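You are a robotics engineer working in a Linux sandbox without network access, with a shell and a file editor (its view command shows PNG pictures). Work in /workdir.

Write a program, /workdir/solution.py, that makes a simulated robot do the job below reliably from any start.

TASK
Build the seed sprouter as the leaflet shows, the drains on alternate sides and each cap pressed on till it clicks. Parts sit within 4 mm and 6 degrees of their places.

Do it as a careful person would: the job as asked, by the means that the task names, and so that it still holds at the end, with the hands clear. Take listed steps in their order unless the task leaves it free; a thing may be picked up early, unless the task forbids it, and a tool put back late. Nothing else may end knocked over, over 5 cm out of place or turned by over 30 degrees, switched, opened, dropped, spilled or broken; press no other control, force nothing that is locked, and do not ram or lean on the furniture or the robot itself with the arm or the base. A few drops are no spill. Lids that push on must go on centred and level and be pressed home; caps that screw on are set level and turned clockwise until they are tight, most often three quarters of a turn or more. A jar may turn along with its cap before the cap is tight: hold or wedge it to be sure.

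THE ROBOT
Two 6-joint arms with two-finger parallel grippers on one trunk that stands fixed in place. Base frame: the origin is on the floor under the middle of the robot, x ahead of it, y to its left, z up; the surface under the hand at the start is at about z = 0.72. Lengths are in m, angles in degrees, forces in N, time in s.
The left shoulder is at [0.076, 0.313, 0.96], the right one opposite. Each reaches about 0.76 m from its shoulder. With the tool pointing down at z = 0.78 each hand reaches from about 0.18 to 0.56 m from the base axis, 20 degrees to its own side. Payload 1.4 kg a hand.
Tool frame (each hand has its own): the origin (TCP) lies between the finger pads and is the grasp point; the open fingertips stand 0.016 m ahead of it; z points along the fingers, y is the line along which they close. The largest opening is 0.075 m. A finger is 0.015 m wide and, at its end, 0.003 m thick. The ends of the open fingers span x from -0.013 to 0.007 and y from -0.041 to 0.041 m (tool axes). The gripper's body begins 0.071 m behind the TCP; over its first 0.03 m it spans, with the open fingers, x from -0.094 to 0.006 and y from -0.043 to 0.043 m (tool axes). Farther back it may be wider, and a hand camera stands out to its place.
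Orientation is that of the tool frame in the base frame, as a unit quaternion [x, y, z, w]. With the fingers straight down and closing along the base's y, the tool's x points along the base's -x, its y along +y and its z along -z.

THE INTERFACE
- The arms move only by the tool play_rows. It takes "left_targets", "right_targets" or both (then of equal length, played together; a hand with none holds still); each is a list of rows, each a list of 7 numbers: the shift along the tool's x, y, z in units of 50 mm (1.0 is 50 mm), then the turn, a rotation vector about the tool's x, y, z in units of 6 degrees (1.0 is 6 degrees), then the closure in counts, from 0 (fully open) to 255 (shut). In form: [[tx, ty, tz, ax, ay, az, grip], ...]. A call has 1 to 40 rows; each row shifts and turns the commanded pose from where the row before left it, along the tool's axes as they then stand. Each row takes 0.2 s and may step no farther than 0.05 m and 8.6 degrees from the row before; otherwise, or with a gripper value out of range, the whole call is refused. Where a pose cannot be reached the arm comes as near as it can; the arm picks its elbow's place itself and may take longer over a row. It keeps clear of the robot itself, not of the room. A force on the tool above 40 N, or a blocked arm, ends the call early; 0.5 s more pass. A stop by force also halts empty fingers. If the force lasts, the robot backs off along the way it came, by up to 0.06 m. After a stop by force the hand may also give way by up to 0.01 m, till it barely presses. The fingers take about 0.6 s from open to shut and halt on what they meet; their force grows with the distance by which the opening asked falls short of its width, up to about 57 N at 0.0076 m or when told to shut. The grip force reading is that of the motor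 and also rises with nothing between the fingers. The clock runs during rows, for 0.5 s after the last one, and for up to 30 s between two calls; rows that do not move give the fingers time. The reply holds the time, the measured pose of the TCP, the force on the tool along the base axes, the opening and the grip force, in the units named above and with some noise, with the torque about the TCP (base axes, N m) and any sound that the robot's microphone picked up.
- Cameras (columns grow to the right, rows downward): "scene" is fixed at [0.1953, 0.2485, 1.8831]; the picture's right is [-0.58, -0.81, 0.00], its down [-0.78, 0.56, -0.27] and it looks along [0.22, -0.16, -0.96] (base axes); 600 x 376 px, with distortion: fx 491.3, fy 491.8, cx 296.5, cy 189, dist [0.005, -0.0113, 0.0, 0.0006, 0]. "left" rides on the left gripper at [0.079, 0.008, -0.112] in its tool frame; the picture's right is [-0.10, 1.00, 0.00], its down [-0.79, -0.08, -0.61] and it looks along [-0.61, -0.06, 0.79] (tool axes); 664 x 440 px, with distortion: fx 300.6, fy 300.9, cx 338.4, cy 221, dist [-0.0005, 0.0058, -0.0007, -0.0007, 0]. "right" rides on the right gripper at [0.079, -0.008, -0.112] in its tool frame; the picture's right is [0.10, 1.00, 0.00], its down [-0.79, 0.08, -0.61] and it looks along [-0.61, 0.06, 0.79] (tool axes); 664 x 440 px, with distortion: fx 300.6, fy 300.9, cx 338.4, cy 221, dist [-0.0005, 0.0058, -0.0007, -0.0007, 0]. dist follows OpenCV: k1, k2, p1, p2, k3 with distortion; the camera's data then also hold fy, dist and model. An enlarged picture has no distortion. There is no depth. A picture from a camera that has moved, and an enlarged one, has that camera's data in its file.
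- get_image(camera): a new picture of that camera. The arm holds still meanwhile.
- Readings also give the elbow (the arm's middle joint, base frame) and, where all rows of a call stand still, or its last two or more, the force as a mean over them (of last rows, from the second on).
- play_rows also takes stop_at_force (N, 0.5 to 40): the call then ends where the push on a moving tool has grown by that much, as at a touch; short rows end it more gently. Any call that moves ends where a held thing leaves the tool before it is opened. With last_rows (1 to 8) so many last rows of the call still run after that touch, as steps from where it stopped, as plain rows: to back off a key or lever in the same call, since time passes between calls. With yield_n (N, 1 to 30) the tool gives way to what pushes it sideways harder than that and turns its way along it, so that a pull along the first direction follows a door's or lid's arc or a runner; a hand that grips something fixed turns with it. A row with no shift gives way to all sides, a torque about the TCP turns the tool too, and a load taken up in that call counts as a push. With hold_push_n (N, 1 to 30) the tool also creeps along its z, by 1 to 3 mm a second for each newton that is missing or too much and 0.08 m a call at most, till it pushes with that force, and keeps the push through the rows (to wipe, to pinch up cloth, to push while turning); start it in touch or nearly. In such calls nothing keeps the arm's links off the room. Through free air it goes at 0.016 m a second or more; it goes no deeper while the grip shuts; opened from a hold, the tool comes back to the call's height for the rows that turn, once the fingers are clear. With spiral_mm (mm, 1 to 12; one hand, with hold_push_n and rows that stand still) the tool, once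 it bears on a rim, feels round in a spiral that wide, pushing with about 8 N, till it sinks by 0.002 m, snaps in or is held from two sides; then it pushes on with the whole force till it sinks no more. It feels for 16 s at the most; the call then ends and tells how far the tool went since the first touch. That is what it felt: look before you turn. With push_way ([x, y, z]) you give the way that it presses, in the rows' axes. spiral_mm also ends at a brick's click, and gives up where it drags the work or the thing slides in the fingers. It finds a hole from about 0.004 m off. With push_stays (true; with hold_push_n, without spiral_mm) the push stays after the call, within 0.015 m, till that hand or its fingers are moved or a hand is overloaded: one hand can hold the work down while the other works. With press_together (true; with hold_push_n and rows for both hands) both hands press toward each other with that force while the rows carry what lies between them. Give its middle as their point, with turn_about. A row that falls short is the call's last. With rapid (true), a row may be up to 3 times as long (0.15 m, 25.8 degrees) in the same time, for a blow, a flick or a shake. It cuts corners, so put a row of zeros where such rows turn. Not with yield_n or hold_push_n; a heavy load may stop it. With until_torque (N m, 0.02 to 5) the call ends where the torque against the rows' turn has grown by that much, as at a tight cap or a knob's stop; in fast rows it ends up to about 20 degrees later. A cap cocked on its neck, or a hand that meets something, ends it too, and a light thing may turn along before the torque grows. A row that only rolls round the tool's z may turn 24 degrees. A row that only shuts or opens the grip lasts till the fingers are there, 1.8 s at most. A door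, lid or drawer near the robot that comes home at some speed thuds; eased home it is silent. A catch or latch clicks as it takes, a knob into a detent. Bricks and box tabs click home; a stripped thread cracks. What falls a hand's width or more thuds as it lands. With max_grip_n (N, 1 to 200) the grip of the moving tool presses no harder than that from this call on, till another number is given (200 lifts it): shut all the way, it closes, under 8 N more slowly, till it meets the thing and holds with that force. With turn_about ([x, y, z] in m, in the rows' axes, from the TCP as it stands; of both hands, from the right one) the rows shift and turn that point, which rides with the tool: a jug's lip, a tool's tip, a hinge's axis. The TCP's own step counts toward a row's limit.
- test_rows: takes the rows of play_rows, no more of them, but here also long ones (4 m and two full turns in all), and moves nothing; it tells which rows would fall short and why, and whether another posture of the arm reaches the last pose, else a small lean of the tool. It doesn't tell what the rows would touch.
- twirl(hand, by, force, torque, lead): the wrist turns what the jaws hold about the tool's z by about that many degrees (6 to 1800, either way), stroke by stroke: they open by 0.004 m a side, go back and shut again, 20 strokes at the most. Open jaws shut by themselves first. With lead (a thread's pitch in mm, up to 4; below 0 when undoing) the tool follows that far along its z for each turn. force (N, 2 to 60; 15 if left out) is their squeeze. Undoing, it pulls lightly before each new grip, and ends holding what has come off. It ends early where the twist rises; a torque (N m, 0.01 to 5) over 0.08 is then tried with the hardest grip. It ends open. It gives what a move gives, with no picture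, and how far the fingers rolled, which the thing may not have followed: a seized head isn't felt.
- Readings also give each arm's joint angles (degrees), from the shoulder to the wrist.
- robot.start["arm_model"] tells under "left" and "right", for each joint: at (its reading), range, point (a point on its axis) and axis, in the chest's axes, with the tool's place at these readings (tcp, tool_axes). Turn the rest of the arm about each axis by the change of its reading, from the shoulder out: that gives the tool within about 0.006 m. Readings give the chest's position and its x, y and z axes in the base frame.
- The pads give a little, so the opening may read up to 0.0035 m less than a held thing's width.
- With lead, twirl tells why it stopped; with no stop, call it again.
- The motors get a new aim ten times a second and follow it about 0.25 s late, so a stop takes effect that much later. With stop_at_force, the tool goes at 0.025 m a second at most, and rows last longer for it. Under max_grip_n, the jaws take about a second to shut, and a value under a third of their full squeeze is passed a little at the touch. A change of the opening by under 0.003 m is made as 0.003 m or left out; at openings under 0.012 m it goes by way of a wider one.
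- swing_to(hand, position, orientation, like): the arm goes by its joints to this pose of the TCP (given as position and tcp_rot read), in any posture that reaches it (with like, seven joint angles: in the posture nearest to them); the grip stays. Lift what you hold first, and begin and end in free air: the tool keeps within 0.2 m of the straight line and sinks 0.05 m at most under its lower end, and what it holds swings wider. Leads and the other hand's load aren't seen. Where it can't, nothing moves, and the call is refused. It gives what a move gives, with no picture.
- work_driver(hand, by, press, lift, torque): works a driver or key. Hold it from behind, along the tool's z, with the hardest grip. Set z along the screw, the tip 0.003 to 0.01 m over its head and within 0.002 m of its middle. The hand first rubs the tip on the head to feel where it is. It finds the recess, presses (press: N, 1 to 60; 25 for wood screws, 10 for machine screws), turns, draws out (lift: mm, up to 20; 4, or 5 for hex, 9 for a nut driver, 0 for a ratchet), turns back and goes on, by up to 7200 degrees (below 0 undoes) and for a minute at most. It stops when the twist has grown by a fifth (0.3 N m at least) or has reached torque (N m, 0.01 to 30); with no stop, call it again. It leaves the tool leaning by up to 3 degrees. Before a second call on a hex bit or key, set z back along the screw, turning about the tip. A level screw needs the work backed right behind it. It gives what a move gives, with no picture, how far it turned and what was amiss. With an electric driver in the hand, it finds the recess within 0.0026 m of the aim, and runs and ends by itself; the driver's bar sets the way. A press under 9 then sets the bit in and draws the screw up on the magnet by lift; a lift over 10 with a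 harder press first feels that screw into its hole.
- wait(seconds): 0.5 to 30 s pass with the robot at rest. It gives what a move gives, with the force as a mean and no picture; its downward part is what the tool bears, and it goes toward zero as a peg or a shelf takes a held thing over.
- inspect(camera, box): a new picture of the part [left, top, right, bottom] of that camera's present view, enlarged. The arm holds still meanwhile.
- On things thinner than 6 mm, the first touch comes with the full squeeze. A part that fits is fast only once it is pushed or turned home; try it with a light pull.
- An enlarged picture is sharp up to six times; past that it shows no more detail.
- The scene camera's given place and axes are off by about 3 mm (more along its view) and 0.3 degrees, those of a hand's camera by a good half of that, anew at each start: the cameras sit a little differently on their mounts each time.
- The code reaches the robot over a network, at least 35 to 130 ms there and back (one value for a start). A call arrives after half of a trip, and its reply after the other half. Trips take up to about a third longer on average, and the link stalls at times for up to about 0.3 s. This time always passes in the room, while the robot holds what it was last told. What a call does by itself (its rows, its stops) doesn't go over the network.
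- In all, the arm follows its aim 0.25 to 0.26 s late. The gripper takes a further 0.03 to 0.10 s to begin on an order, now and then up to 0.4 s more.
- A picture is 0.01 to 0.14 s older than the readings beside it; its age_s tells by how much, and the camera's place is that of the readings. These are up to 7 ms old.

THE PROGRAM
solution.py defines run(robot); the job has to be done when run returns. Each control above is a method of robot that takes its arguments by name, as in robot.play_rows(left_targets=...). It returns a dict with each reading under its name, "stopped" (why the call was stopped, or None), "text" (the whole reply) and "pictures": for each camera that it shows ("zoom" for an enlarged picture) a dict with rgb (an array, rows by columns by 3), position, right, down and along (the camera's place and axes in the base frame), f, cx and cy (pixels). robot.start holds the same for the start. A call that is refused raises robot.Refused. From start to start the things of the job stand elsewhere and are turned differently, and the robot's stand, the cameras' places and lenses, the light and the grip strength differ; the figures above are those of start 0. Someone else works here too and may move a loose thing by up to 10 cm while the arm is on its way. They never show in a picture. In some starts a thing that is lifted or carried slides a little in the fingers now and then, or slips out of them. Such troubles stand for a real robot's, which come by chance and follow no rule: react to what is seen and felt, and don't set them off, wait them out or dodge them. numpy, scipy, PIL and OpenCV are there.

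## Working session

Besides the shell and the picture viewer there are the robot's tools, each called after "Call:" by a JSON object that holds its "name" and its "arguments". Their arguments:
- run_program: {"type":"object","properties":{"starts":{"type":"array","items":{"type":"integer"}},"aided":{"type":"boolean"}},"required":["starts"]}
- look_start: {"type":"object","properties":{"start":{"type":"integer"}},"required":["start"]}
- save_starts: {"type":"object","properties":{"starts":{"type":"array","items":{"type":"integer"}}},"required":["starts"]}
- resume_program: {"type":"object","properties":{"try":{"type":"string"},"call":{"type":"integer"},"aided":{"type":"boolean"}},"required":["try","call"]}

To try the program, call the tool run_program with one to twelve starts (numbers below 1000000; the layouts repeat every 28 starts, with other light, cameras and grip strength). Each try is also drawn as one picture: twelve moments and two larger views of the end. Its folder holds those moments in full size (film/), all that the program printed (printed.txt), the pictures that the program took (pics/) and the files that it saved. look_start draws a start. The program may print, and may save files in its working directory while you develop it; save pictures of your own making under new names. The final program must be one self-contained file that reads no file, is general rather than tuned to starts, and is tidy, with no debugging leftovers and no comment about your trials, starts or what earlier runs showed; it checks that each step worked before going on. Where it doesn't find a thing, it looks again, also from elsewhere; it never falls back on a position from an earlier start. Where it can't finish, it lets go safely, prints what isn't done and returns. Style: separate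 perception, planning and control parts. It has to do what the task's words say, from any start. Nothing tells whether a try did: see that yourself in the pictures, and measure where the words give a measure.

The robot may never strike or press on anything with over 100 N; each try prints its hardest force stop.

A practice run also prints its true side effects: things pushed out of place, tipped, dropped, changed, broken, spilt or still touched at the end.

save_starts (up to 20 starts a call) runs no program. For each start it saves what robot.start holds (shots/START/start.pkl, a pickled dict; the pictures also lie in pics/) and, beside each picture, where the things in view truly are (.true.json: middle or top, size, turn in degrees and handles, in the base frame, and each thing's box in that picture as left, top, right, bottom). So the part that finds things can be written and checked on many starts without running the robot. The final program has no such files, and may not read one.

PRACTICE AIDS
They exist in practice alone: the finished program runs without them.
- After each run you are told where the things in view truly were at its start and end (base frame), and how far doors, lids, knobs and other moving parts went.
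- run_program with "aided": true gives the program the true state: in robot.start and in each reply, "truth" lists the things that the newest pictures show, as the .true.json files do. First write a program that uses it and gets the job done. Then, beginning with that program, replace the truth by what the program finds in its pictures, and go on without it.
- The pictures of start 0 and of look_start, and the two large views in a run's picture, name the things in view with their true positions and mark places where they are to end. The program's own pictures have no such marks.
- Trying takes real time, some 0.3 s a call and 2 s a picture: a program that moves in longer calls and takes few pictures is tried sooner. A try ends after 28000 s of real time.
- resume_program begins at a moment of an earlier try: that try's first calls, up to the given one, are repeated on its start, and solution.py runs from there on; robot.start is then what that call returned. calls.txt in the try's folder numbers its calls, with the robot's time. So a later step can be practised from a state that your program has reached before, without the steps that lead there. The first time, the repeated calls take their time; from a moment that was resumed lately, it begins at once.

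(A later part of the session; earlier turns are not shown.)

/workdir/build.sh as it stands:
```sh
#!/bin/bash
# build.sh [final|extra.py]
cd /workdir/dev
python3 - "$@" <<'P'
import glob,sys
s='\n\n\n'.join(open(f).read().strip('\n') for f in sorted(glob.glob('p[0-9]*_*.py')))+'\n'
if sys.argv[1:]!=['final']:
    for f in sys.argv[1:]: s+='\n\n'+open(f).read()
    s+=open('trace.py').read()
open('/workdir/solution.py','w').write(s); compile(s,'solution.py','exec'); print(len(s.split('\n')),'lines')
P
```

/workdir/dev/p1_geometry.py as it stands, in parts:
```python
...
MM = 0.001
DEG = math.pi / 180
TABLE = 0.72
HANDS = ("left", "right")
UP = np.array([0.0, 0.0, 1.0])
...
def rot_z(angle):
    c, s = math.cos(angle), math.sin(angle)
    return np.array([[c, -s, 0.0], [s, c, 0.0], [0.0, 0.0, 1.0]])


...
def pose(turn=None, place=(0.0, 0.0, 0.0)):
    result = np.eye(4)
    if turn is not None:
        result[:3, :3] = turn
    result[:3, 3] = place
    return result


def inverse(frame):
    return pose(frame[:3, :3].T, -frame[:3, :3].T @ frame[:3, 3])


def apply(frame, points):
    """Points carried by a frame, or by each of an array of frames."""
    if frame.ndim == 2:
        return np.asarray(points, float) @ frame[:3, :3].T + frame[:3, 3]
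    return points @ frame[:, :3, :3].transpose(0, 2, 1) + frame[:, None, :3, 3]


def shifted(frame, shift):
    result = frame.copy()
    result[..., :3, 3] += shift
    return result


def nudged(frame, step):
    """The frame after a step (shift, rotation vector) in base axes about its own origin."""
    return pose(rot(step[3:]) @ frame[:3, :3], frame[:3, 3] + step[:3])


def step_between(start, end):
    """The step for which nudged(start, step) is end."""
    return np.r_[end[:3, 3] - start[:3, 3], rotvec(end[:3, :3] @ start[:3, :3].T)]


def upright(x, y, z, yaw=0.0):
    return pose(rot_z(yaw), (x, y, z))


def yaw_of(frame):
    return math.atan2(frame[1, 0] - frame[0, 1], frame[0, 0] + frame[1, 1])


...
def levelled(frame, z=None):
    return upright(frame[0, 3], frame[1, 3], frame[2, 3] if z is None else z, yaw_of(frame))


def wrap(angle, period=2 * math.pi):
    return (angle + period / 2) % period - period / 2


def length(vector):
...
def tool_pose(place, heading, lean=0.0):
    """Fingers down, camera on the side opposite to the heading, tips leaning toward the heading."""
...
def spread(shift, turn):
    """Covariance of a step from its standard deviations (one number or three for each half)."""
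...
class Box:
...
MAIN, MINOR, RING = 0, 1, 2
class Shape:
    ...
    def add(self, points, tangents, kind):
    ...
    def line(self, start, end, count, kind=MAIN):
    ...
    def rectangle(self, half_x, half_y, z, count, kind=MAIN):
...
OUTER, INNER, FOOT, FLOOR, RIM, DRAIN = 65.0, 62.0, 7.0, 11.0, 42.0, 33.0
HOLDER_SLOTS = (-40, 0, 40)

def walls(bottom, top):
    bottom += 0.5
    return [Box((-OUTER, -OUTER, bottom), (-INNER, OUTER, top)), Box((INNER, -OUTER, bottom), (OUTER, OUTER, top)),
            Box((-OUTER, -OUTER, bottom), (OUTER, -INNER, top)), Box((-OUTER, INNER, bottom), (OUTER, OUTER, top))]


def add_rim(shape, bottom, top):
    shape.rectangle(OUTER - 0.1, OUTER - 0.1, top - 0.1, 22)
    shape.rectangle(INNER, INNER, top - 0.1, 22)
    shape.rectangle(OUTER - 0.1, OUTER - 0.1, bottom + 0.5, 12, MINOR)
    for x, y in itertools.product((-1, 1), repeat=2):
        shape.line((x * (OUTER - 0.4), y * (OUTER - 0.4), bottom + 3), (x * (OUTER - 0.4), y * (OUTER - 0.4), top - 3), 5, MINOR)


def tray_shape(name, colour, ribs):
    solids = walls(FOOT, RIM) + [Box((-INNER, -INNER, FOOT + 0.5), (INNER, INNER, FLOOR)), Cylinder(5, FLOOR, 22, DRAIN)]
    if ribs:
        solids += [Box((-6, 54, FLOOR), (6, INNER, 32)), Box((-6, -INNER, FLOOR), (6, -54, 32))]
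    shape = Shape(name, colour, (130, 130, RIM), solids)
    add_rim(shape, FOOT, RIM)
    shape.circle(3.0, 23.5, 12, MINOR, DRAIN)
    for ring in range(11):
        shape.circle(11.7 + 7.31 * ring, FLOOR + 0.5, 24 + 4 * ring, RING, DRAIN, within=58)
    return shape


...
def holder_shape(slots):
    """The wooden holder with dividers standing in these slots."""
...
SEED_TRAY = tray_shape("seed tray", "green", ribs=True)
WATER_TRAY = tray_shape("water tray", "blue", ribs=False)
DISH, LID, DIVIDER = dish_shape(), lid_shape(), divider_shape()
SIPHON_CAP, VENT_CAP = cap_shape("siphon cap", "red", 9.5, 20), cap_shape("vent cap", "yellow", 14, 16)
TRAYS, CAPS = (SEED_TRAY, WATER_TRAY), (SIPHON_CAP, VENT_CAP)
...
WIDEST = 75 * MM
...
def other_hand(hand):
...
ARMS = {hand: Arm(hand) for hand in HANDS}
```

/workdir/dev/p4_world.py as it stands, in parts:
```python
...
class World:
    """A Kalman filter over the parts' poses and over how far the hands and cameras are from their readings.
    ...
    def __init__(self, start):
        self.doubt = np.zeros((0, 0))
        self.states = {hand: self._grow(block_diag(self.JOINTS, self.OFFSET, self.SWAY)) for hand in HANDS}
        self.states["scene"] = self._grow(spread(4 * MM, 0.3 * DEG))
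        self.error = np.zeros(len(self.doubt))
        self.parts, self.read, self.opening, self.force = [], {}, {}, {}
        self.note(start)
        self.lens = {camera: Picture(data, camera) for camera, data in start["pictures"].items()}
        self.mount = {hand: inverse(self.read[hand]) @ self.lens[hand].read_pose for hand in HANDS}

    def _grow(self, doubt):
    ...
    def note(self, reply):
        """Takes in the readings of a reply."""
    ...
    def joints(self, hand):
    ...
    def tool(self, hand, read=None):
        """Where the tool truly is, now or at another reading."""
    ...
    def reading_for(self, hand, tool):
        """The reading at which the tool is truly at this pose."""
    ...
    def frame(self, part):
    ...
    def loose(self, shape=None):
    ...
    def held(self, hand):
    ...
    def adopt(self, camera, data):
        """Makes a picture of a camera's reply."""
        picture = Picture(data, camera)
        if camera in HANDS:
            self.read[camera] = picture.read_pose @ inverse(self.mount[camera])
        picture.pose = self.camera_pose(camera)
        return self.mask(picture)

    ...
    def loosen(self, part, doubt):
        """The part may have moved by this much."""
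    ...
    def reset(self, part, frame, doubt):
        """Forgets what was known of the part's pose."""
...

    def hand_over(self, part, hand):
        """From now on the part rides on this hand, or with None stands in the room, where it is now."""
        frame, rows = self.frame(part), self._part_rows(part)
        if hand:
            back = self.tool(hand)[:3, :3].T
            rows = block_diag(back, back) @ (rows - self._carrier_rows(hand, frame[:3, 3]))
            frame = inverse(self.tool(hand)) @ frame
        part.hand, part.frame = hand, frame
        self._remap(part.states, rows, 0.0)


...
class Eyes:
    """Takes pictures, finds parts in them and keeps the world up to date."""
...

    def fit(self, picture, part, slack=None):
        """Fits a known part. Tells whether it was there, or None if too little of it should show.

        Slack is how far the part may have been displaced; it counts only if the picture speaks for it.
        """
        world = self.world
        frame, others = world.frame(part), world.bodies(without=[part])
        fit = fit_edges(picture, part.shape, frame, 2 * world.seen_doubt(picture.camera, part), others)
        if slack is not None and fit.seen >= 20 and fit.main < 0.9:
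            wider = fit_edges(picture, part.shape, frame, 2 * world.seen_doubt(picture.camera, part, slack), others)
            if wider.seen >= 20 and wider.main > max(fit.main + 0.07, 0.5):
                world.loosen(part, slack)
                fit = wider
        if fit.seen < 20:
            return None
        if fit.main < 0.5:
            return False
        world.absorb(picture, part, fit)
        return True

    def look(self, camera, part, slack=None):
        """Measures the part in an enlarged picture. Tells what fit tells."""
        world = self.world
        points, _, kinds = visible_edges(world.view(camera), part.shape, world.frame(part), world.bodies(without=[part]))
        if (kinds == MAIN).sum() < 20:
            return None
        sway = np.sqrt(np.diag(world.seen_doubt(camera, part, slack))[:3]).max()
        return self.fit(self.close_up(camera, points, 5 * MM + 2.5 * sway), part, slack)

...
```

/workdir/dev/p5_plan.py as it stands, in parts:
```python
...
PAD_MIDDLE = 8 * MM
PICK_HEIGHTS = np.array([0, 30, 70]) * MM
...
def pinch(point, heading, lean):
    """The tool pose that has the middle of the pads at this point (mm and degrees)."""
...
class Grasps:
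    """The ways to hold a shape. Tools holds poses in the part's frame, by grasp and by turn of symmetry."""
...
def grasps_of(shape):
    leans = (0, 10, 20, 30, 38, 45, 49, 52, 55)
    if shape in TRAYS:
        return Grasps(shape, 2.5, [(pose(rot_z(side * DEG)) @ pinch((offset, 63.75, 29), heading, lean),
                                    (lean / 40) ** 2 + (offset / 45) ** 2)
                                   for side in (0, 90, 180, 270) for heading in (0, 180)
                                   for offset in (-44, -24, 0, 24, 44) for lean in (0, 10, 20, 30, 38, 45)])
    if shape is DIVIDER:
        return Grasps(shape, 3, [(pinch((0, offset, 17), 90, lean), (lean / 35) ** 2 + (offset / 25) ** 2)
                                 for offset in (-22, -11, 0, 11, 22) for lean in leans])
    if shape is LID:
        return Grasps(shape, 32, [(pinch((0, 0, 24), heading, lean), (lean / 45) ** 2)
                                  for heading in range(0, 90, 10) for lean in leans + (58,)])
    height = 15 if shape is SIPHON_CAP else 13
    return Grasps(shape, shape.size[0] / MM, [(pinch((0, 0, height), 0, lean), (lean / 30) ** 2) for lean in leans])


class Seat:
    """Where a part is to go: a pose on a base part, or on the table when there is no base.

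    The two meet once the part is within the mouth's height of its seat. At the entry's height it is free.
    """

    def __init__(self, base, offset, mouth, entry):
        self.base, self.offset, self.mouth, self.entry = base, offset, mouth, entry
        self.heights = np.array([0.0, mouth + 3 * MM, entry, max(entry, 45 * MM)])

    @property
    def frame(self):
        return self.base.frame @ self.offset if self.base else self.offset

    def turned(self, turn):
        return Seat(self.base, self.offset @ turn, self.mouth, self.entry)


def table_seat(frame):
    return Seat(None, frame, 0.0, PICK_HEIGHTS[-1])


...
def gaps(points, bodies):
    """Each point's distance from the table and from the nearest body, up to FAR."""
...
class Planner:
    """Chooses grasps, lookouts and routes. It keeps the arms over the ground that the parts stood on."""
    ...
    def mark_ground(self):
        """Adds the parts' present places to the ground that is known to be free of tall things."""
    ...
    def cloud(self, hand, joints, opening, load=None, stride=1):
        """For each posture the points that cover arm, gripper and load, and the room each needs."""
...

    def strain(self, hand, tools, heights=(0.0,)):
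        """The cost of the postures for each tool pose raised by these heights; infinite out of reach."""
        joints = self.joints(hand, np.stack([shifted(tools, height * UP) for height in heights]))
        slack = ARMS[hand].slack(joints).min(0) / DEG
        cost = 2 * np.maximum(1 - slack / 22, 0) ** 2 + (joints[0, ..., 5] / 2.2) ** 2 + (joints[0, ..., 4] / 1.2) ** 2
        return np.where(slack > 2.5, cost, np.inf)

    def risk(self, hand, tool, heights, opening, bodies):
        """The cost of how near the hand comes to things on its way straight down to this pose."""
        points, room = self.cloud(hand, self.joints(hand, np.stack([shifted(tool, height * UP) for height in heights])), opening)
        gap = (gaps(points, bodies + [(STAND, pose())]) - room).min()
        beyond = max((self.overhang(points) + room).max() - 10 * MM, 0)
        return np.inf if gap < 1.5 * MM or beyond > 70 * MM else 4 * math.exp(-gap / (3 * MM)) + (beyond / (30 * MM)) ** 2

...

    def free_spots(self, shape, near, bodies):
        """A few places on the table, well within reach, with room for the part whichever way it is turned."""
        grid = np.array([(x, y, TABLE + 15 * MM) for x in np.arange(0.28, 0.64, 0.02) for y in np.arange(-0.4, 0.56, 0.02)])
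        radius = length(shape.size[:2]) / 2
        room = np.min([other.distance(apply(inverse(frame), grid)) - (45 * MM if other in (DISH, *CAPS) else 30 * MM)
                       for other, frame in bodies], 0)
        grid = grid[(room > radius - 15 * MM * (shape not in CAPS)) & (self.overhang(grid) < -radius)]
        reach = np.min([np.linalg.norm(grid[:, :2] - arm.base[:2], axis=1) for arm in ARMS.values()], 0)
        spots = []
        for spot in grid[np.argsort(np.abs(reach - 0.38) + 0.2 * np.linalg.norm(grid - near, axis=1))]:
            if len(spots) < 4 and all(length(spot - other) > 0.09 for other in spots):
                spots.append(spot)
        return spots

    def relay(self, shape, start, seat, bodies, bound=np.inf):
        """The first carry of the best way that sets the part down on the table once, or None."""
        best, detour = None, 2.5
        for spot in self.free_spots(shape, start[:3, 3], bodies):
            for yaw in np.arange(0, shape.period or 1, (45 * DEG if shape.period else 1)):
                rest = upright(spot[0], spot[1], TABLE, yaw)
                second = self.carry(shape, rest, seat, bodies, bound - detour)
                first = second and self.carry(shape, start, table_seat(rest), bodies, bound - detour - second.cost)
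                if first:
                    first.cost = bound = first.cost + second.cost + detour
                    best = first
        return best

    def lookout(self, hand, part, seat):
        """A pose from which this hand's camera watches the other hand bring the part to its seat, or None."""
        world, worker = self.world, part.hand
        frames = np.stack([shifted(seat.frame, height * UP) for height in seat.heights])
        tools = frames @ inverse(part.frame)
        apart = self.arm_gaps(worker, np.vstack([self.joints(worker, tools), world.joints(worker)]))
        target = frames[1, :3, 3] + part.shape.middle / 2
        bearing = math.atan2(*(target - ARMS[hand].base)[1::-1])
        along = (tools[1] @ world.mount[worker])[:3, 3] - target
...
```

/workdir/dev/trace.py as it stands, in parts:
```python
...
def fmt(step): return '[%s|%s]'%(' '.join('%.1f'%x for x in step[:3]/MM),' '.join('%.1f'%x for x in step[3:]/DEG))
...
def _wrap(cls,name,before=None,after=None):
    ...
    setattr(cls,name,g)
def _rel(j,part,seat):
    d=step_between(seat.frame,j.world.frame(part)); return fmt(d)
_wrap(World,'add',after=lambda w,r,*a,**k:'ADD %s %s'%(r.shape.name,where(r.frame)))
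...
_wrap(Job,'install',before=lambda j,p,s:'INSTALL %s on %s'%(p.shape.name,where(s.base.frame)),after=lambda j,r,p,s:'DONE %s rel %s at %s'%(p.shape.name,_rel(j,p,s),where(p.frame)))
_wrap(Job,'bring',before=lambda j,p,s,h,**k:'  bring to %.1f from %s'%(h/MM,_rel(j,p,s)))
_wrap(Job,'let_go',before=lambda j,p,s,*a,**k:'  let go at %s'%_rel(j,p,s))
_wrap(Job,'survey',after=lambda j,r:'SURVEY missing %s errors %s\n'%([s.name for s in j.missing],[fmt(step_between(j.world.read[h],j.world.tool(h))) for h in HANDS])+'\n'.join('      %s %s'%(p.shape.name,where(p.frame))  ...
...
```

```bash
cd /workdir/dev && cat > sub.py <<'P'
def sub(f,pairs):
    s=open(f).read()
    for a,b in pairs:
        assert a in s,(f,a)
        s=s.replace(a,b)
    open(f,'w').write(s)
def between(f,a,b,new):
    s=open(f).read(); i=s.index(a); j=s.index(b,i+1) if b else len(s)
    open(f,'w').write(s[:i]+new+s[j:])
P
python3 - <<'P'
from sub import *
between('p1_geometry.py','def walls(bottom','def tray_shape','''def walls(bottom, top):
    """Four walls that stop short of the rounded corners."""
    half = OUTER - 1.8
    return [box for low, high in ((-OUTER, -INNER), (INNER, OUTER))
            for box in (Box((low, -half, bottom + 0.5), (high, half, top)), Box((-half, low, bottom + 0.5), (half, high, top)))]


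def add_rim(shape, bottom, top):
    shape.rectangle(OUTER - 0.1, OUTER - 0.1, top - 0.1, 22)
    shape.rectangle(INNER, INNER, top - 0.1, 22)
    shape.rectangle(OUTER - 0.1, OUTER - 0.1, bottom + 0.5, 12, MINOR)
    for x, y in itertools.product((0.9 - OUTER, OUTER - 0.9), repeat=2):
        shape.line((x, y, bottom + 3), (x, y, top - 3), 5, MINOR)


''')
sub('p4_world.py',[
("""        self.mount = {hand: inverse(self.read[hand]) @ self.lens[hand].read_pose for hand in HANDS}
""","""        self.given_mount = {hand: inverse(self.read[hand]) @ self.lens[hand].read_pose for hand in HANDS}
        self.mount = dict(self.given_mount)
"""),
("picture.read_pose @ inverse(self.mount[camera])","picture.read_pose @ inverse(self.given_mount[camera])"),
("""    def hand_over(self""","""    def centre_jaws(self, hand, offset):
        \"\"\"The jaws meet this far along the tool's y from where its camera was thought to have them.\"\"\"
        back = pose(None, (0, -offset, 0))
        self.error[self.states[hand][7]] += offset
        self.mount[hand] = back @ self.mount[hand]
        self.held(hand).frame = back @ self.held(hand).frame

    def hand_over(self"""),
("def fit(self, picture, part, slack=None):","def fit(self, picture, part, slack=None, least=0.5):"),
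("max(fit.main + 0.07, 0.5)","max(fit.main + 0.07, least)"),
("        if fit.main < 0.5:\n","        if fit.main < least:\n"),
("def look(self, camera, part, slack=None):","def look(self, camera, part, slack=None, least=0.5):"),
("5 * MM + 2.5 * sway), part, slack)","5 * MM + 2.5 * sway), part, slack, least)"),
])
sub('p5_plan.py',[
("Grasps(shape, 2.5, [(pose(rot_z(side * DEG)) @ pinch((offset, 63.75, 29)","Grasps(shape, 3, [(pose(rot_z(side * DEG)) @ pinch((offset, 63.5, 30)"),
("pinch((0, 0, 24), heading","pinch((0, 0, 24.5), heading"),
("""    The two meet once the part is within the mouth's height of its seat. At the entry's height it is free.
    \"\"\"

    def __init__(self, base, offset, mouth, entry):
        self.base, self.offset, self.mouth, self.entry = base, offset, mouth, entry
        self.heights = np.array([0.0, mouth + 3 * MM, entry, max(entry, 45 * MM)])
""","""    Gates are the heights over the seat just before the part meets an edge that it has to pass, from
    the top down. At the entry's height it is free.
    \"\"\"

    def __init__(self, base, offset, gates, entry):
        self.base, self.offset, self.gates, self.entry = base, offset, gates, entry
        self.heights = np.array([0.0, gates[-1], entry, max(entry, 45 * MM)])
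"""),
("self.offset @ turn, self.mouth, self.entry)","self.offset @ turn, self.gates, self.entry)"),
("Seat(None, frame, 0.0, PICK_HEIGHTS[-1])","Seat(None, frame, [6 * MM], PICK_HEIGHTS[-1])"),
("def risk(self, hand, tool, heights, opening, bodies):","def risk(self, hand, tool, heights, opening, bodies, least=1.5 * MM):"),
("np.inf if gap < 1.5 * MM or","np.inf if gap < least or"),
("    def free_spots(self","""    def placing(self, part, seats):
        \"\"\"Of these seats, turned in any way that suits the held part, the one that its hand reaches best; or None.\"\"\"
        grasps, bodies = grasps_of(part.shape), self.world.bodies(without=[part])
        seats = [seat.turned(turn) for seat in seats for turn in grasps.turns]
        tools = [seat.frame @ inverse(part.frame) for seat in seats]
        strains = [self.strain(part.hand, tool, seat.heights) for seat, tool in zip(seats, tools)]
        best, bound = None, np.inf
        for index in np.argsort(strains):
            if strains[index] >= bound:
                break
            cost = strains[index] + self.risk(part.hand, tools[index], seats[index].heights, grasps.release, bodies, 0.0)
            if cost < bound:
                best, bound = seats[index], cost
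        return best

    def rests(self, shape, near, bodies):
        \"\"\"Seats on free places of the table.\"\"\"
        return [table_seat(upright(spot[0], spot[1], TABLE, yaw)) for spot in self.free_spots(shape, near, bodies)
                for yaw in np.arange(0, shape.period or DEG, 45 * DEG)]

    def free_spots(self"""),
])
between('p5_plan.py',"        for spot in self.free_spots(shape, start[:3, 3], bodies):","    def lookout","""        for rest in self.rests(shape, start[:3, 3], bodies):
            second = self.carry(shape, rest.frame, seat, bodies, bound - detour)
            first = second and self.carry(shape, start, rest, bodies, bound - detour - second.cost)
            if first:
                first.cost = bound = first.cost + second.cost + detour
                best = first
        return best

""")
P
cat > p6_motion.py <<'P'
# ======================================================================================
# Control
# ======================================================================================


class Mishap(Exception):
    """Something went wrong that another attempt may mend."""


def size_of(miss, radius=0.07):
    """How far a step moves a thing of this radius, with its height counting half."""
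    return max(length(miss[:2]), abs(miss[2]) / 2, radius * length(miss[3:]))


class Motion:
    """Moves one arm at a time, by rows that lead from its present reading to the wanted ones."""

    ROW_SHIFT, ROW_TURN, ROWS = 46 * MM, 8.2 * DEG, 40
    HOP = 8 * MM

    def __init__(self, robot, world, planner):
        self.robot, self.world, self.planner = robot, world, planner
        self.closure = {hand: 0 for hand in HANDS}
        self.lag = {hand: 0.0 for hand in HANDS}
        self.clicked = False

    def play(self, hand, steps):
        """Plays steps (shift and turn in the tool's axes), and listens."""
        rows = [[float(v) for v in np.r_[step[:3] / (50 * MM), step[3:] / (6 * DEG)]] + [self.closure[hand]] for step in steps]
        try:
            reply = self.robot.play_rows(**{hand + "_targets": rows})
        except self.robot.Refused as refusal:
            raise Mishap(f"a move of the {hand} arm was refused: {refusal}") from refusal
        self.world.note(reply)
        heard = [line for line in reply["text"].splitlines() if line.startswith("heard")]
        self.clicked |= any(word in line for line in heard for word in ("snap", "click"))
        if reply["stopped"]:
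            self.lag[hand] = 0.0
            raise Mishap(f"the {hand} arm was stopped: {reply['stopped']}")

    def walk(self, hand, readings):
        """Goes from the present reading to each of these, a row for each."""
        frames = [self.world.read[hand]] + list(readings)
        steps = [step_between(pose(), inverse(a) @ b) for a, b in zip(frames, frames[1:])]
        for first in range(0, len(steps), self.ROWS):
            self.play(hand, steps[first:first + self.ROWS])

    def eased(self, frames, pace):
        """Readings, one for a row, that pass along these frames, easing in and out."""
        steps = [step_between(a, b) for a, b in zip(frames, frames[1:])]
        effort = np.r_[0, np.cumsum([max(length(s[:3]) / self.ROW_SHIFT, length(s[3:]) / self.ROW_TURN, 1e-6) for s in steps])]
        shares = np.linspace(0, 1, 3 + int(1.5 * effort[-1] / pace))[1:]
        marks = np.interp(effort[-1] * (shares - np.sin(2 * math.pi * shares) / (4 * math.pi)), effort, np.arange(len(frames)))
        indices = np.minimum(marks.astype(int), len(steps) - 1)
        return [nudged(frames[index], (mark - index) * steps[index]) for index, mark in zip(indices, marks)]

    def settle(self, hand, tool, within, tries=2):
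        """Brings the tool to this pose, always from above, so that the joints' friction acts the same way."""
        goal = self.world.reading_for(hand, tool)
        for _ in range(tries):
            read = self.world.read[hand]
            if size_of(step_between(read, goal)) < within:
                break
            over = shifted(goal, self.HOP * UP)
            pause = [over] if over[2, 3] > read[2, 3] else []
            self.walk(hand, self.eased([read, over], 0.35) + pause + self.eased([over, goal], 0.2))

    def lift(self, hand, height):
        read = self.world.read[hand]
        self.walk(hand, self.eased([read, shifted(read, (height + self.lag[hand]) * UP)], 0.35))
        self.lag[hand] = 0.0

    def sink(self, hand, depth):
        """Aims the tool straight down by a small depth, and adds up how far it stays behind."""
        read = self.world.read[hand]
        self.walk(hand, [shifted(read, -share * depth * UP) for share in (0.5, 1.0)])
        self.lag[hand] = max(0.0, self.lag[hand] + depth - (read - self.world.read[hand])[2, 3])

    def travel(self, hand, tool):
        """Brings the tool through free air to this pose."""
        read, goal = self.world.read[hand], self.world.reading_for(hand, tool)
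        if size_of(step_between(read, goal), 0.15) > 8 * MM:
            route = self.planner.route(hand, goal)
            if route is None:
                raise Mishap(f"no free way for the {hand} arm")
            self.walk(hand, self.eased([read, *route], 1.0))

    def grip(self, hand, opening):
        closure = int(round(255 * (1 - opening / WIDEST)))
        if closure != self.closure[hand]:
            self.closure[hand] = closure
            self.play(hand, np.zeros((2, 6)))
P
cat > p7_job.py <<'P'
KIT = [DISH, SEED_TRAY, SEED_TRAY, SEED_TRAY, WATER_TRAY, LID, holder_shape(HOLDER_SLOTS), VENT_CAP] + [SIPHON_CAP] * 4
# The leaflet's steps: the part, and for a tray the side of its drain (degrees from straight ahead).
LEAFLET = [(SEED_TRAY, -90), (DIVIDER, None), (SIPHON_CAP, None), (SEED_TRAY, 90), (DIVIDER, None), (SIPHON_CAP, None),
           (SEED_TRAY, -90), (DIVIDER, None), (SIPHON_CAP, None), (WATER_TRAY, 90), (SIPHON_CAP, None),
           (LID, None), (VENT_CAP, None)]
# Poses to look from: swing toward the arm's own side, distance from its axis, height and lean.
VIEWPOINTS = {"left": ((-42, 0.25, 1.0, 3), (-12, 0.23, 1.01, 0), (22, 0.22, 1.01, 0), (14, 0.40, 1.0, 15), (-12, 0.42, 1.0, 15),
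                       (-35, 0.42, 1.0, 15)),
              "right": ((-5, 0.23, 1.01, 0), (-40, 0.25, 1.0, 3), (-28, 0.42, 1.0, 15), (0, 0.42, 1.0, 15))}
SLIDE = spread((3 * MM, 0.5 * MM, 3 * MM), (0.7 * DEG, 5 * DEG, 0.7 * DEG))
NUDGE = spread((3 * MM, 3 * MM, 0.1 * MM), (0.05 * DEG, 0.05 * DEG, 2 * DEG))


def viewpoint(hand, swing, distance, z, lean):
    heading = ARMS[hand].side * swing * DEG
    return tool_pose(np.r_[ARMS[hand].base[:2] + distance * rot_z(heading)[:2, 0], z], heading, lean * DEG)


class Job:
    def __init__(self, robot):
        self.world = World(robot.start)
        self.eyes, self.planner = Eyes(robot, self.world), Planner(self.world)
        self.motion = Motion(robot, self.world, self.planner)
        self.missing = list(KIT)
        self.top = None

    def scan(self, camera):
        count = len(self.world.parts)
        self.eyes.scan(camera, self.missing)
        for part in self.world.parts[count:]:
            self.missing.remove(part.shape)
        self.planner.mark_ground()

    def park(self, hand):
        self.motion.travel(hand, viewpoint(hand, 10, 0.23, 0.99, 10))

    def survey(self):
        for hand in HANDS:
            self.motion.grip(hand, 0.0)
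        for hand in HANDS:
            self.park(other_hand(hand))
            for view in VIEWPOINTS[hand]:
                self.motion.travel(hand, viewpoint(hand, *view))
                self.scan(hand)
        self.park("right")
        for part in self.world.parts:
            if part.shape in (DISH, *TRAYS):
                self.eyes.look("scene", part)

    def forget(self, part):
        self.world.parts.remove(part)
        self.missing.append(part.shape)

    def search(self):
        for camera in HANDS + ("scene",):
            if self.missing:
                self.scan(camera)
        for hand in HANDS:
            for view in VIEWPOINTS[hand]:
                if self.missing and not self.world.held(hand):
                    self.park(other_hand(hand))
                    self.motion.grip(hand, 0.0)
                    self.motion.travel(hand, viewpoint(hand, *view))
                    self.scan(hand)

    def seat_for(self, shape, side):
        base = self.top
        if shape is DIVIDER:
            return Seat(base, upright(0, 0, FLOOR * MM), [35 * MM, 25.5 * MM], 60 * MM)
        if shape is SIPHON_CAP:
            return Seat(base, upright(DRAIN * MM, 0, FLOOR * MM), [16 * MM], 55 * MM)
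        if shape is VENT_CAP:
            return Seat(base, upright(0, 0, 30 * MM), [13.5 * MM], 38 * MM)
        turn = 0 if side is None else 90 * round(wrap(side * DEG - yaw_of(base.frame)) / (90 * DEG))
        return Seat(base, upright(0, 0, base.shape.size[2] - FOOT * MM, turn * DEG), [11 * MM], 35 * MM)

    def sources(self, shape):
        """Where a part of this shape can be had: the known part, the place on it, and what stays behind."""
        found = [(part, pose(), None) for part in self.world.loose(shape)]
        if shape is DIVIDER and not found:
            for holder in (part for part in self.world.loose() if part.shape.colour == "wood"):
                found += [(holder, upright(x * MM, 0, 8 * MM), holder_shape(tuple(v for v in holder.shape.slots if v != x)))
                          for x in holder.shape.slots]
        return [source for source in found if source[0].frame[2, 3] > TABLE + 25 * MM] or found

    def fetch(self, shape, seat):
        """Takes a part of this shape. Gives the part, and the seat that its grasp was chosen for."""
        best, bound = None, 14.0
        for plan in (self.planner.carry,) if shape is DIVIDER else (self.planner.carry, self.planner.relay):
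            for part, offset, rest in self.sources(shape):
                bodies = self.world.bodies(without=[part]) + [(rest, part.frame)] * bool(rest)
                carry = plan(shape, part.frame @ offset, seat, bodies, bound)
                if carry:
                    best, bound = (carry, part, offset, rest), carry.cost
        if not best:
            raise Mishap(f"no {shape.name} within reach")
        return self.take(shape, *best), best[0].seat

    def take(self, shape, carry, part, offset, rest):
        world, motion, hand, grasps = self.world, self.motion, carry.hand, grasps_of(shape)

        def above(height):
            return shifted(part.frame @ offset @ carry.grasp, height * UP)

        self.park(other_hand(hand))
        motion.grip(hand, grasps.approach)
        motion.travel(hand, above(PICK_HEIGHTS[-1]))
        for height in PICK_HEIGHTS[::-1]:
            within = 1.5 * MM + 0.07 * height
            for _ in range(3):
                motion.settle(hand, above(height), within)
                if self.eyes.look(hand, part, NUDGE, 0.62 if height == PICK_HEIGHTS[-1] else 0.5) is False:
                    self.forget(part)
                    raise Mishap(f"the {part.shape.name} is not where it was")
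                if size_of(step_between(world.tool(hand), above(height))) < within:
                    break
        motion.grip(hand, 0.0)
        if not self.holds(hand, shape):
            motion.grip(hand, grasps.approach)
            raise Mishap(f"the fingers missed the {shape.name}")
        if rest:
            part.shape, part = rest, world.add(shape, part.frame @ offset, spread(MM, DEG))
        world.hand_over(part, hand)
        world.loosen(part, spread((MM, 2.5 * MM, MM), DEG))
        motion.lift(hand, PICK_HEIGHTS[-1])
        if self.check_hold(part) and grasps.width < 5 * MM:
            world.centre_jaws(hand, 0.7 * apply(part.frame @ carry.grasp, (0, 0, PAD_MIDDLE))[1])
        return part

    def holds(self, hand, shape):
        opening = self.world.opening[hand]
        return opening > 0.8 * MM and abs(opening - grasps_of(shape).width) < 3.6 * MM

    def check_hold(self, part):
        if not self.holds(part.hand, part.shape):
            raise Mishap(f"the {part.shape.name} slipped out")
        return self.eyes.look(part.hand, part, SLIDE)

    def miss(self, part, seat, height=0.0):
        """The step from this height over the seat to where the part is."""
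        step = step_between(shifted(seat.frame, height * UP), self.world.frame(part))
        step[5] *= bool(part.shape.period)
        return step

    def bring(self, part, seat, height, within):
        self.motion.settle(part.hand, shifted(seat.frame, height * UP) @ inverse(part.frame), within)

    def lower(self, part, seat):
        """Lowers the part till something bears it."""
        for _ in range(9):
            left = self.miss(part, seat)[2]
            if self.motion.lag[part.hand] > (2.5 * MM if left < 2 * MM else 6.5 * MM):
                break
            self.motion.sink(part.hand, min(8 * MM, max(left + 2 * MM, 4 * MM)))

    def press(self, hand):
        """Presses down till a click is heard, or as hard as a cap can need."""
        while not self.motion.clicked and self.motion.lag[hand] < 30 * MM and self.world.force[hand][2] < 31:
            self.motion.sink(hand, 4 * MM)

    def let_go(self, part, seat):
        hand = part.hand
        self.world.hand_over(part, None)
        if self.motion.lag[hand] > 4 * MM:
            self.motion.lift(hand, 0.0)
        self.motion.grip(hand, grasps_of(part.shape).release)
        self.world.loosen(part, spread(MM, DEG))
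        self.motion.lift(hand, seat.heights[-1])

    def set_down(self, part, seat):
        hand = part.hand
        self.motion.travel(hand, shifted(seat.frame, seat.entry * UP) @ inverse(part.frame))
        self.check_hold(part)
        self.bring(part, seat, seat.gates[0], 1.5 * MM)
        self.lower(part, seat)
        self.let_go(part, seat)
        self.world.reset(part, levelled(part.frame, TABLE), NUDGE)
        self.eyes.look(hand, part)

    def post_watcher(self, part, seat):
        """Sets the free hand where its camera sees the seat. Gives the camera that is to watch."""
        watcher = other_hand(part.hand)
        lookout = self.planner.lookout(watcher, part, seat)
        if lookout is None:
            self.park(watcher)
            watcher = "scene"
        else:
            self.motion.grip(watcher, 0.0)
            self.motion.travel(watcher, lookout)
        self.eyes.look(watcher, seat.base, NUDGE)
        return watcher

    def align(self, part, seat, watcher):
        """Leads the part down to the seat's last gate, measuring it against the base at each stop."""
        stops = [(seat.entry, 5 * MM), (seat.gates[0] + 10 * MM, 2 * MM)] + [(gate, 0.7 * MM) for gate in seat.gates]
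        for height, within in stops:
            for _ in range(4):
                self.bring(part, seat, height, 0.7 * within)
                self.eyes.look(part.hand, seat.base, NUDGE)
                self.eyes.look(watcher, part, SLIDE)
                miss = size_of(self.miss(part, seat, height), part.shape.size[1] / 2)
                if miss < within:
                    break
            if miss > within + MM:
                raise Mishap(f"the {part.shape.name} does not line up")

    def install(self, part, seat):
        motion, eyes, hand = self.motion, self.eyes, part.hand
        watcher = self.post_watcher(part, seat)
        motion.travel(hand, shifted(seat.frame, seat.entry * UP) @ inverse(part.frame))
        self.check_hold(part)
        self.align(part, seat, watcher)
        motion.clicked = False
        self.lower(part, seat)
        eyes.look(watcher, part, SLIDE)
        eyes.look(hand, seat.base, NUDGE)
        if self.miss(part, seat)[2] > 4 * MM:
            motion.lift(hand, seat.gates[0])
            raise Mishap(f"the {part.shape.name} does not go in")
        if part.shape in CAPS:
            self.press(hand)
        self.let_go(part, seat)
        for camera in (watcher, hand):
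            eyes.look(camera, seat.base, NUDGE)
        for camera in (watcher, hand):
            eyes.look(camera, part, spread(2 * MM, 2 * DEG))
        miss = self.miss(part, seat)
        if length(miss[:3]) > 3.5 * MM or length(miss[3:]) > 5 * DEG:
            raise Mishap(f"the {part.shape.name} does not sit right")
        seat.base.built = part.built = True
        if part.shape in (LID, *TRAYS):
            self.top = part

    def recover(self):
        """Notes what has left the fingers, and gets the hands clear."""
        for hand in HANDS:
            part = self.world.held(hand)
            if part and not self.holds(hand, part.shape):
                self.forget(part)
            if self.planner.clearance(hand) < 15 * MM:
                self.motion.lift(hand, 55 * MM)

    def step(self, shape, side):
        """Does a step of the leaflet. Tells whether it worked."""
        for _ in range(8):
            try:
                seat = self.seat_for(shape, side)
                part = next((part for part in self.world.parts if part.hand), None)
                if not part:
                    self.search()
                    part, seat = self.fetch(shape, seat)
                seat = self.planner.placing(part, [seat])
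                if seat and seat.base:
                    self.install(part, seat)
                    return True
                seat = seat or self.planner.placing(part, self.planner.rests(shape, self.world.frame(part)[:3, 3], self.world.bodies([part])))
                if seat:
                    self.set_down(part, seat)
            except Mishap as mishap:
                print(mishap)
                self.recover()
        return False

    def run(self):
        self.survey()
        self.search()
        self.top = self.world.loose(DISH)[0]
        for shape, side in LEAFLET:
            if not self.step(shape, side):
                print("not done:", shape.name)
                return
        for hand in HANDS:
            self.park(hand)


def run(robot):
    Job(robot).run()
P
python3 - <<'P'
from sub import *
sub('p5_plan.py',[("    def strain(self","""    def clearance(self, hand):
        \"\"\"How far the arm and its load are from the table and the parts.\"\"\"
        world, load = self.world, self.world.held(hand)
        points, room = self.cloud(hand, world.joints(hand)[None], world.opening[hand], load, stride=3)
        return (gaps(points, world.bodies(without=[load])) - room).min()

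    def strain(self""")])
sub('trace.py',[
("_wrap(Job,'bring',before=lambda j,p,s,h,**k:","_wrap(Job,'bring',before=lambda j,p,s,h,*a,**k:"),
("_wrap(Job,'let_go'","_wrap(Job,'lower',before=lambda j,p,s:'  LOWER from %s'%_rel(j,p,s),after=lambda j,r,p,s:'  lowered %s lag %.1f'%(_rel(j,p,s),j.motion.lag[p.hand]/MM))\n_wrap(Job,'press',after=lambda j,r,h:'  PRESSED clicked %s lag %.1f F %s'%(j.motion.clicked,j.motion.lag[h]/MM,j.world.force[h]))\n_wrap(World,'centre_jaws',before=lambda w,h,o:'  jaws %s %.1f'%(h,o/MM))\n_wrap(Job,'let_go'"),
("def _rel(j,part,seat):\n    d=step_between(seat.frame,j.world.frame(part)); return fmt(d)","def _rel(j,part,seat): return fmt(j.miss(part,seat))"),
])
P
cd .. && ./build.sh
```

```text
1806 lines
```

Call:
{"name": "run_program", "arguments": {"starts": [0,1,2,3]}}

```text
start 0: the program ran to its end; ended at 824 s after 719 calls; force stops 0; side effects: none; picture: runs/011_start0/film.png
truly, at the start (base frame, m): green seed tray middle [0.468, 0.275, 0.741], turned -12.0 degrees; white tray divider middle [0.423, -0.263, 0.739], turned -109.0 degrees; green seed tray middle [0.606, 0.548, 0.741], turned 59.0 degrees; white tray divider middle [0.41, -0.301, 0.739], turned -109.0 degrees; green seed tray middle [0.263, 0.524, 0.741], turned 140.0 degrees; white tray divider middle [0.397, -0.339, 0.739], turned -109.0 degrees; blue water tray middle [0.39, -0.117, 0.741], turned -80.0 degrees; sprouter lid middle [0.588, -0.196, 0.74], turned -88.0 degrees; red siphon cap middle [0.305, 0.185, 0.73], turned 46.0 degrees; red siphon cap middle [0.559, 0.148, 0.73], turned 58.0 degrees; red siphon cap middle [0.49, 0.438, 0.73], turned 102.0 degrees; red siphon cap middle [0.558, 0.054, 0.73], turned -55.0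 degrees; yellow vent cap middle [0.6, 0.269, 0.728], turned 163.0 degrees; white drip dish middle [0.422, 0.05, 0.743], turned -90.0 degrees; divider holder middle [0.41, -0.301, 0.728], turned -109.0 degrees; froth sieve middle [0.397, -0.45, 0.734], turned -90.0 degrees
truly, at the end (base frame, m): green seed tray middle [0.423, 0.049, 0.78], turned -90.0 degrees; green seed tray middle [0.425, 0.047, 0.85], turned -90.0 degrees; green seed tray middle [0.424, 0.048, 0.815], turned 90.0 degrees; blue water tray middle [0.425, 0.047, 0.885], turned 90.0 degrees; sprouter lid middle [0.426, 0.047, 0.919], turned -90.0 degrees; yellow vent cap middle [0.426, 0.047, 0.938], turned 125.0 degrees; divider holder middle [0.41, -0.301, 0.728], turned -109.0 degrees; froth sieve middle [0.397, -0.45, 0.734], turned -90.0 degrees; feed hopper middle [0.517, -0.45, 0.741], turned -90.0 degrees; juicer lid middle [0.422, -0.582, 0.768], turned 90.0 degrees; white drip dish middle [0.422, 0.05, 0.743], turned -90.0 degrees
the siphon cap does not go in
the vent cap is not where it was

start 1: the program ran to its end; ended at 777 s after 749 calls; force stops 0; side effects: sprout cap0 is still touched; picture: runs/011_start1/film.png
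truly, at the start (base frame, m): green seed tray middle [0.34, 0.209, 0.741], turned -88.0 degrees; white tray divider middle [0.328, -0.253, 0.739], turned -96.0 degrees; green seed tray middle [0.427, 0.372, 0.741], turned -90.0 degrees; white tray divider middle [0.324, -0.293, 0.739], turned -96.0 degrees; green seed tray middle [0.322, 0.552, 0.741], turned 109.0 degrees; white tray divider middle [0.32, -0.333, 0.739], turned -96.0 degrees; blue water tray middle [0.375, -0.123, 0.741], turned -88.0 degrees; sprouter lid middle [0.694, -0.201, 0.74], turned -90.0 degrees; red siphon cap middle [0.657, 0.492, 0.73], turned -124.0 degrees; red siphon cap middle [0.6, 0.165, 0.73], turned -166.0 degrees; red siphon cap middle [0.231, 0.318, 0.73], turned 65.0 degrees; red siphon cap middle [0.542, 0.129, 0.73], turned -76.0 degrees; yellow vent cap middle [0.531, 0.412, 0.728], turned 95.0 degrees; white drip dish middle [0.422, 0.05, 0.743], turned -90.0 degrees; divider holder middle [0.324, -0.293, 0.728], turned -96.0 degrees
truly, at the end (base frame, m): green seed tray middle [0.424, 0.05, 0.78], turned -91.0 degrees; green seed tray middle [0.426, 0.048, 0.85], turned -91.0 degrees; green seed tray middle [0.425, 0.049, 0.815], turned 89.0 degrees; blue water tray middle [0.426, 0.047, 0.885], turned 89.0 degrees; sprouter lid middle [0.694, -0.201, 0.74], turned -90.0 degrees; red siphon cap middle [0.415, 0.078, 0.963], turned -146.0 degrees; red siphon cap middle [0.425, 0.015, 0.85], turned 162.0 degrees; red siphon cap middle [0.425, 0.082, 0.815], turned -78.0 degrees; yellow vent cap middle [0.531, 0.412, 0.728], turned 95.0 degrees; white drip dish middle [0.423, 0.05, 0.743], turned -91.0 degrees; divider holder middle [0.324, -0.293, 0.728],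 turned -96.0 degrees; sprouter leaflet middle [0.785, 0.115, 0.853], turned -78.0 degrees
the siphon cap does not go in
the siphon cap does not go in
the siphon cap does not go in
the siphon cap does not go in
the siphon cap does not go in
the siphon cap does not go in
the siphon cap does not go in
the siphon cap does not go in
not done: siphon cap

start 2: the program ran to its end; ended at 663 s after 667 calls; force stops 0; side effects: sprout divider2 is still touched; picture: runs/011_start2/film.png
truly, at the start (base frame, m): green seed tray middle [0.524, 0.18, 0.741], turned 178.0 degrees; white tray divider middle [0.501, -0.271, 0.739], turned -81.0 degrees; green seed tray middle [0.331, 0.286, 0.741], turned -57.0 degrees; white tray divider middle [0.507, -0.311, 0.739], turned -81.0 degrees; green seed tray middle [0.414, 0.521, 0.741], turned -71.0 degrees; white tray divider middle [0.514, -0.35, 0.739], turned -81.0 degrees; blue water tray middle [0.57, -0.062, 0.741], turned 1.0 degrees; sprouter lid middle [0.319, -0.183, 0.74], turned 155.0 degrees; red siphon cap middle [0.521, 0.401, 0.73], turned 29.0 degrees; red siphon cap middle [0.469, 0.314, 0.73], turned 118.0 degrees; red siphon cap middle [0.494, 0.356, 0.73], turned 18.0 degrees; red siphon cap middle [0.645, 0.205, 0.73], turned -82.0 degrees; yellow vent cap middle [0.671, 0.369, 0.728], turned 132.0 degrees; white drip dish middle [0.422, 0.0, 0.743], turned -90.0 degrees; divider holder middle [0.507, -0.311, 0.728], turned -81.0 degrees
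truly, at the end (base frame, m): green seed tray middle [0.424, 0.002, 0.815], turned 90.0 degrees; white tray divider middle [0.424, 0.001, 0.781], turned -90.0 degrees; green seed tray middle [0.423, 0.001, 0.78], turned -90.0 degrees; white tray divider middle [0.424, 0.002, 0.816], turned -90.0 degrees; green seed tray middle [0.424, 0.002, 0.85], turned -90.0 degrees; white tray divider middle [0.425, 0.004, 0.902], turned -91.0 degrees; blue water tray middle [0.57, -0.062, 0.741], turned 1.0 degrees; sprouter lid middle [0.319, -0.183, 0.74], turned 155.0 degrees; red siphon cap middle [0.423, -0.032, 0.78], turned -61.0 degrees; red siphon cap middle [0.424, 0.035, 0.815], turned 85.0 degrees; red siphon cap middle [0.494, 0.356, 0.73], turned 18.0 degrees; red siphon cap middle [0.645, 0.205, 0.73], turned -82.0 degrees; yellow vent cap middle [0.671, 0.369, 0.728], turned 132.0 degrees; white drip dish middle [0.422, 0.0, 0.743], turned -90.0 degrees; divider holder middle [0.508, -0.313, 0.728], turned -81.0 degrees; sprouter leaflet middle [0.793, 0.05, 0.853], turned -96.0 degrees
the siphon cap is not where it was
the divider does not go in
the divider does not go in
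the divider does not go in
the divider does not line up
the divider does not go in
the divider does not go in
the divider does not go in
the divider does not go in
not done: divider

start 3: the program ran to its end; ended at 870 s after 824 calls; force stops 0; side effects: none; picture: runs/011_start3/film.png
truly, at the start (base frame, m): green seed tray middle [0.641, 0.058, 0.741], turned -169.0 degrees; white tray divider middle [0.435, -0.195, 0.739], turned -123.0 degrees; green seed tray middle [0.5, 0.377, 0.741], turned 60.0 degrees; white tray divider middle [0.414, -0.229, 0.739], turned -123.0 degrees; green seed tray middle [0.601, 0.563, 0.741], turned -110.0 degrees; white tray divider middle [0.392, -0.263, 0.739], turned -123.0 degrees; blue water tray middle [0.455, -0.056, 0.741], turned -95.0 degrees; sprouter lid middle [0.594, -0.233, 0.74], turned -92.0 degrees; red siphon cap middle [0.516, 0.23, 0.73], turned 78.0 degrees; red siphon cap middle [0.628, 0.424, 0.73], turned 5.0 degrees; red siphon cap middle [0.565, 0.202, 0.73], turned -65.0 degrees; red siphon cap middle [0.257, 0.161, 0.73], turned -61.0 degrees; yellow vent cap middle [0.645, 0.294, 0.728], turned 78.0 degrees; divider holder middle [0.414, -0.229, 0.728], turned -123.0 degrees; white drip dish middle [0.472, 0.1, 0.743], turned -90.0 degrees; froth sieve middle [0.447, -0.4, 0.734], turned -90.0 degrees
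truly, at the end (base frame, m): green seed tray middle [0.472, 0.1, 0.85], turned -91.0 degrees; green seed tray middle [0.473, 0.1, 0.78], turned -91.0 degrees; green seed tray middle [0.473, 0.099, 0.815], turned 89.0 degrees; blue water tray middle [0.471, 0.1, 0.885], turned 89.0 degrees; sprouter lid middle [0.594, -0.233, 0.74], turned -92.0 degrees; red siphon cap middle [0.471, 0.133, 0.885], turned 27.0 degrees; yellow vent cap middle [0.645, 0.294, 0.728], turned 78.0 degrees; divider holder middle [0.415, -0.227, 0.728], turned -122.0 degrees; froth sieve middle [0.447, -0.4, 0.734], turned -90.0 degrees; feed hopper middle [0.567, -0.4, 0.741], turned -90.0 degrees; juicer lid middle [0.472, -0.532, 0.768], turned 90.0 degrees; white drip dish middle [0.474, 0.1, 0.743], turned -91.0 degrees; juicer bowl middle [0.633, -0.582, 0.751], turned -90.0 degrees; grey pulp cup middle [0.452, -0.665, 0.767], turned -90.0 degrees; mortar middle [0.852, -0.38, 0.765], turned 90.0 degrees
the siphon cap does not sit right
the siphon cap is not where it was
no siphon cap within reach
no siphon cap within reach
no siphon cap within reach
no siphon cap within reach
no siphon cap within reach
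no siphon cap within reach
not done: siphon cap
```

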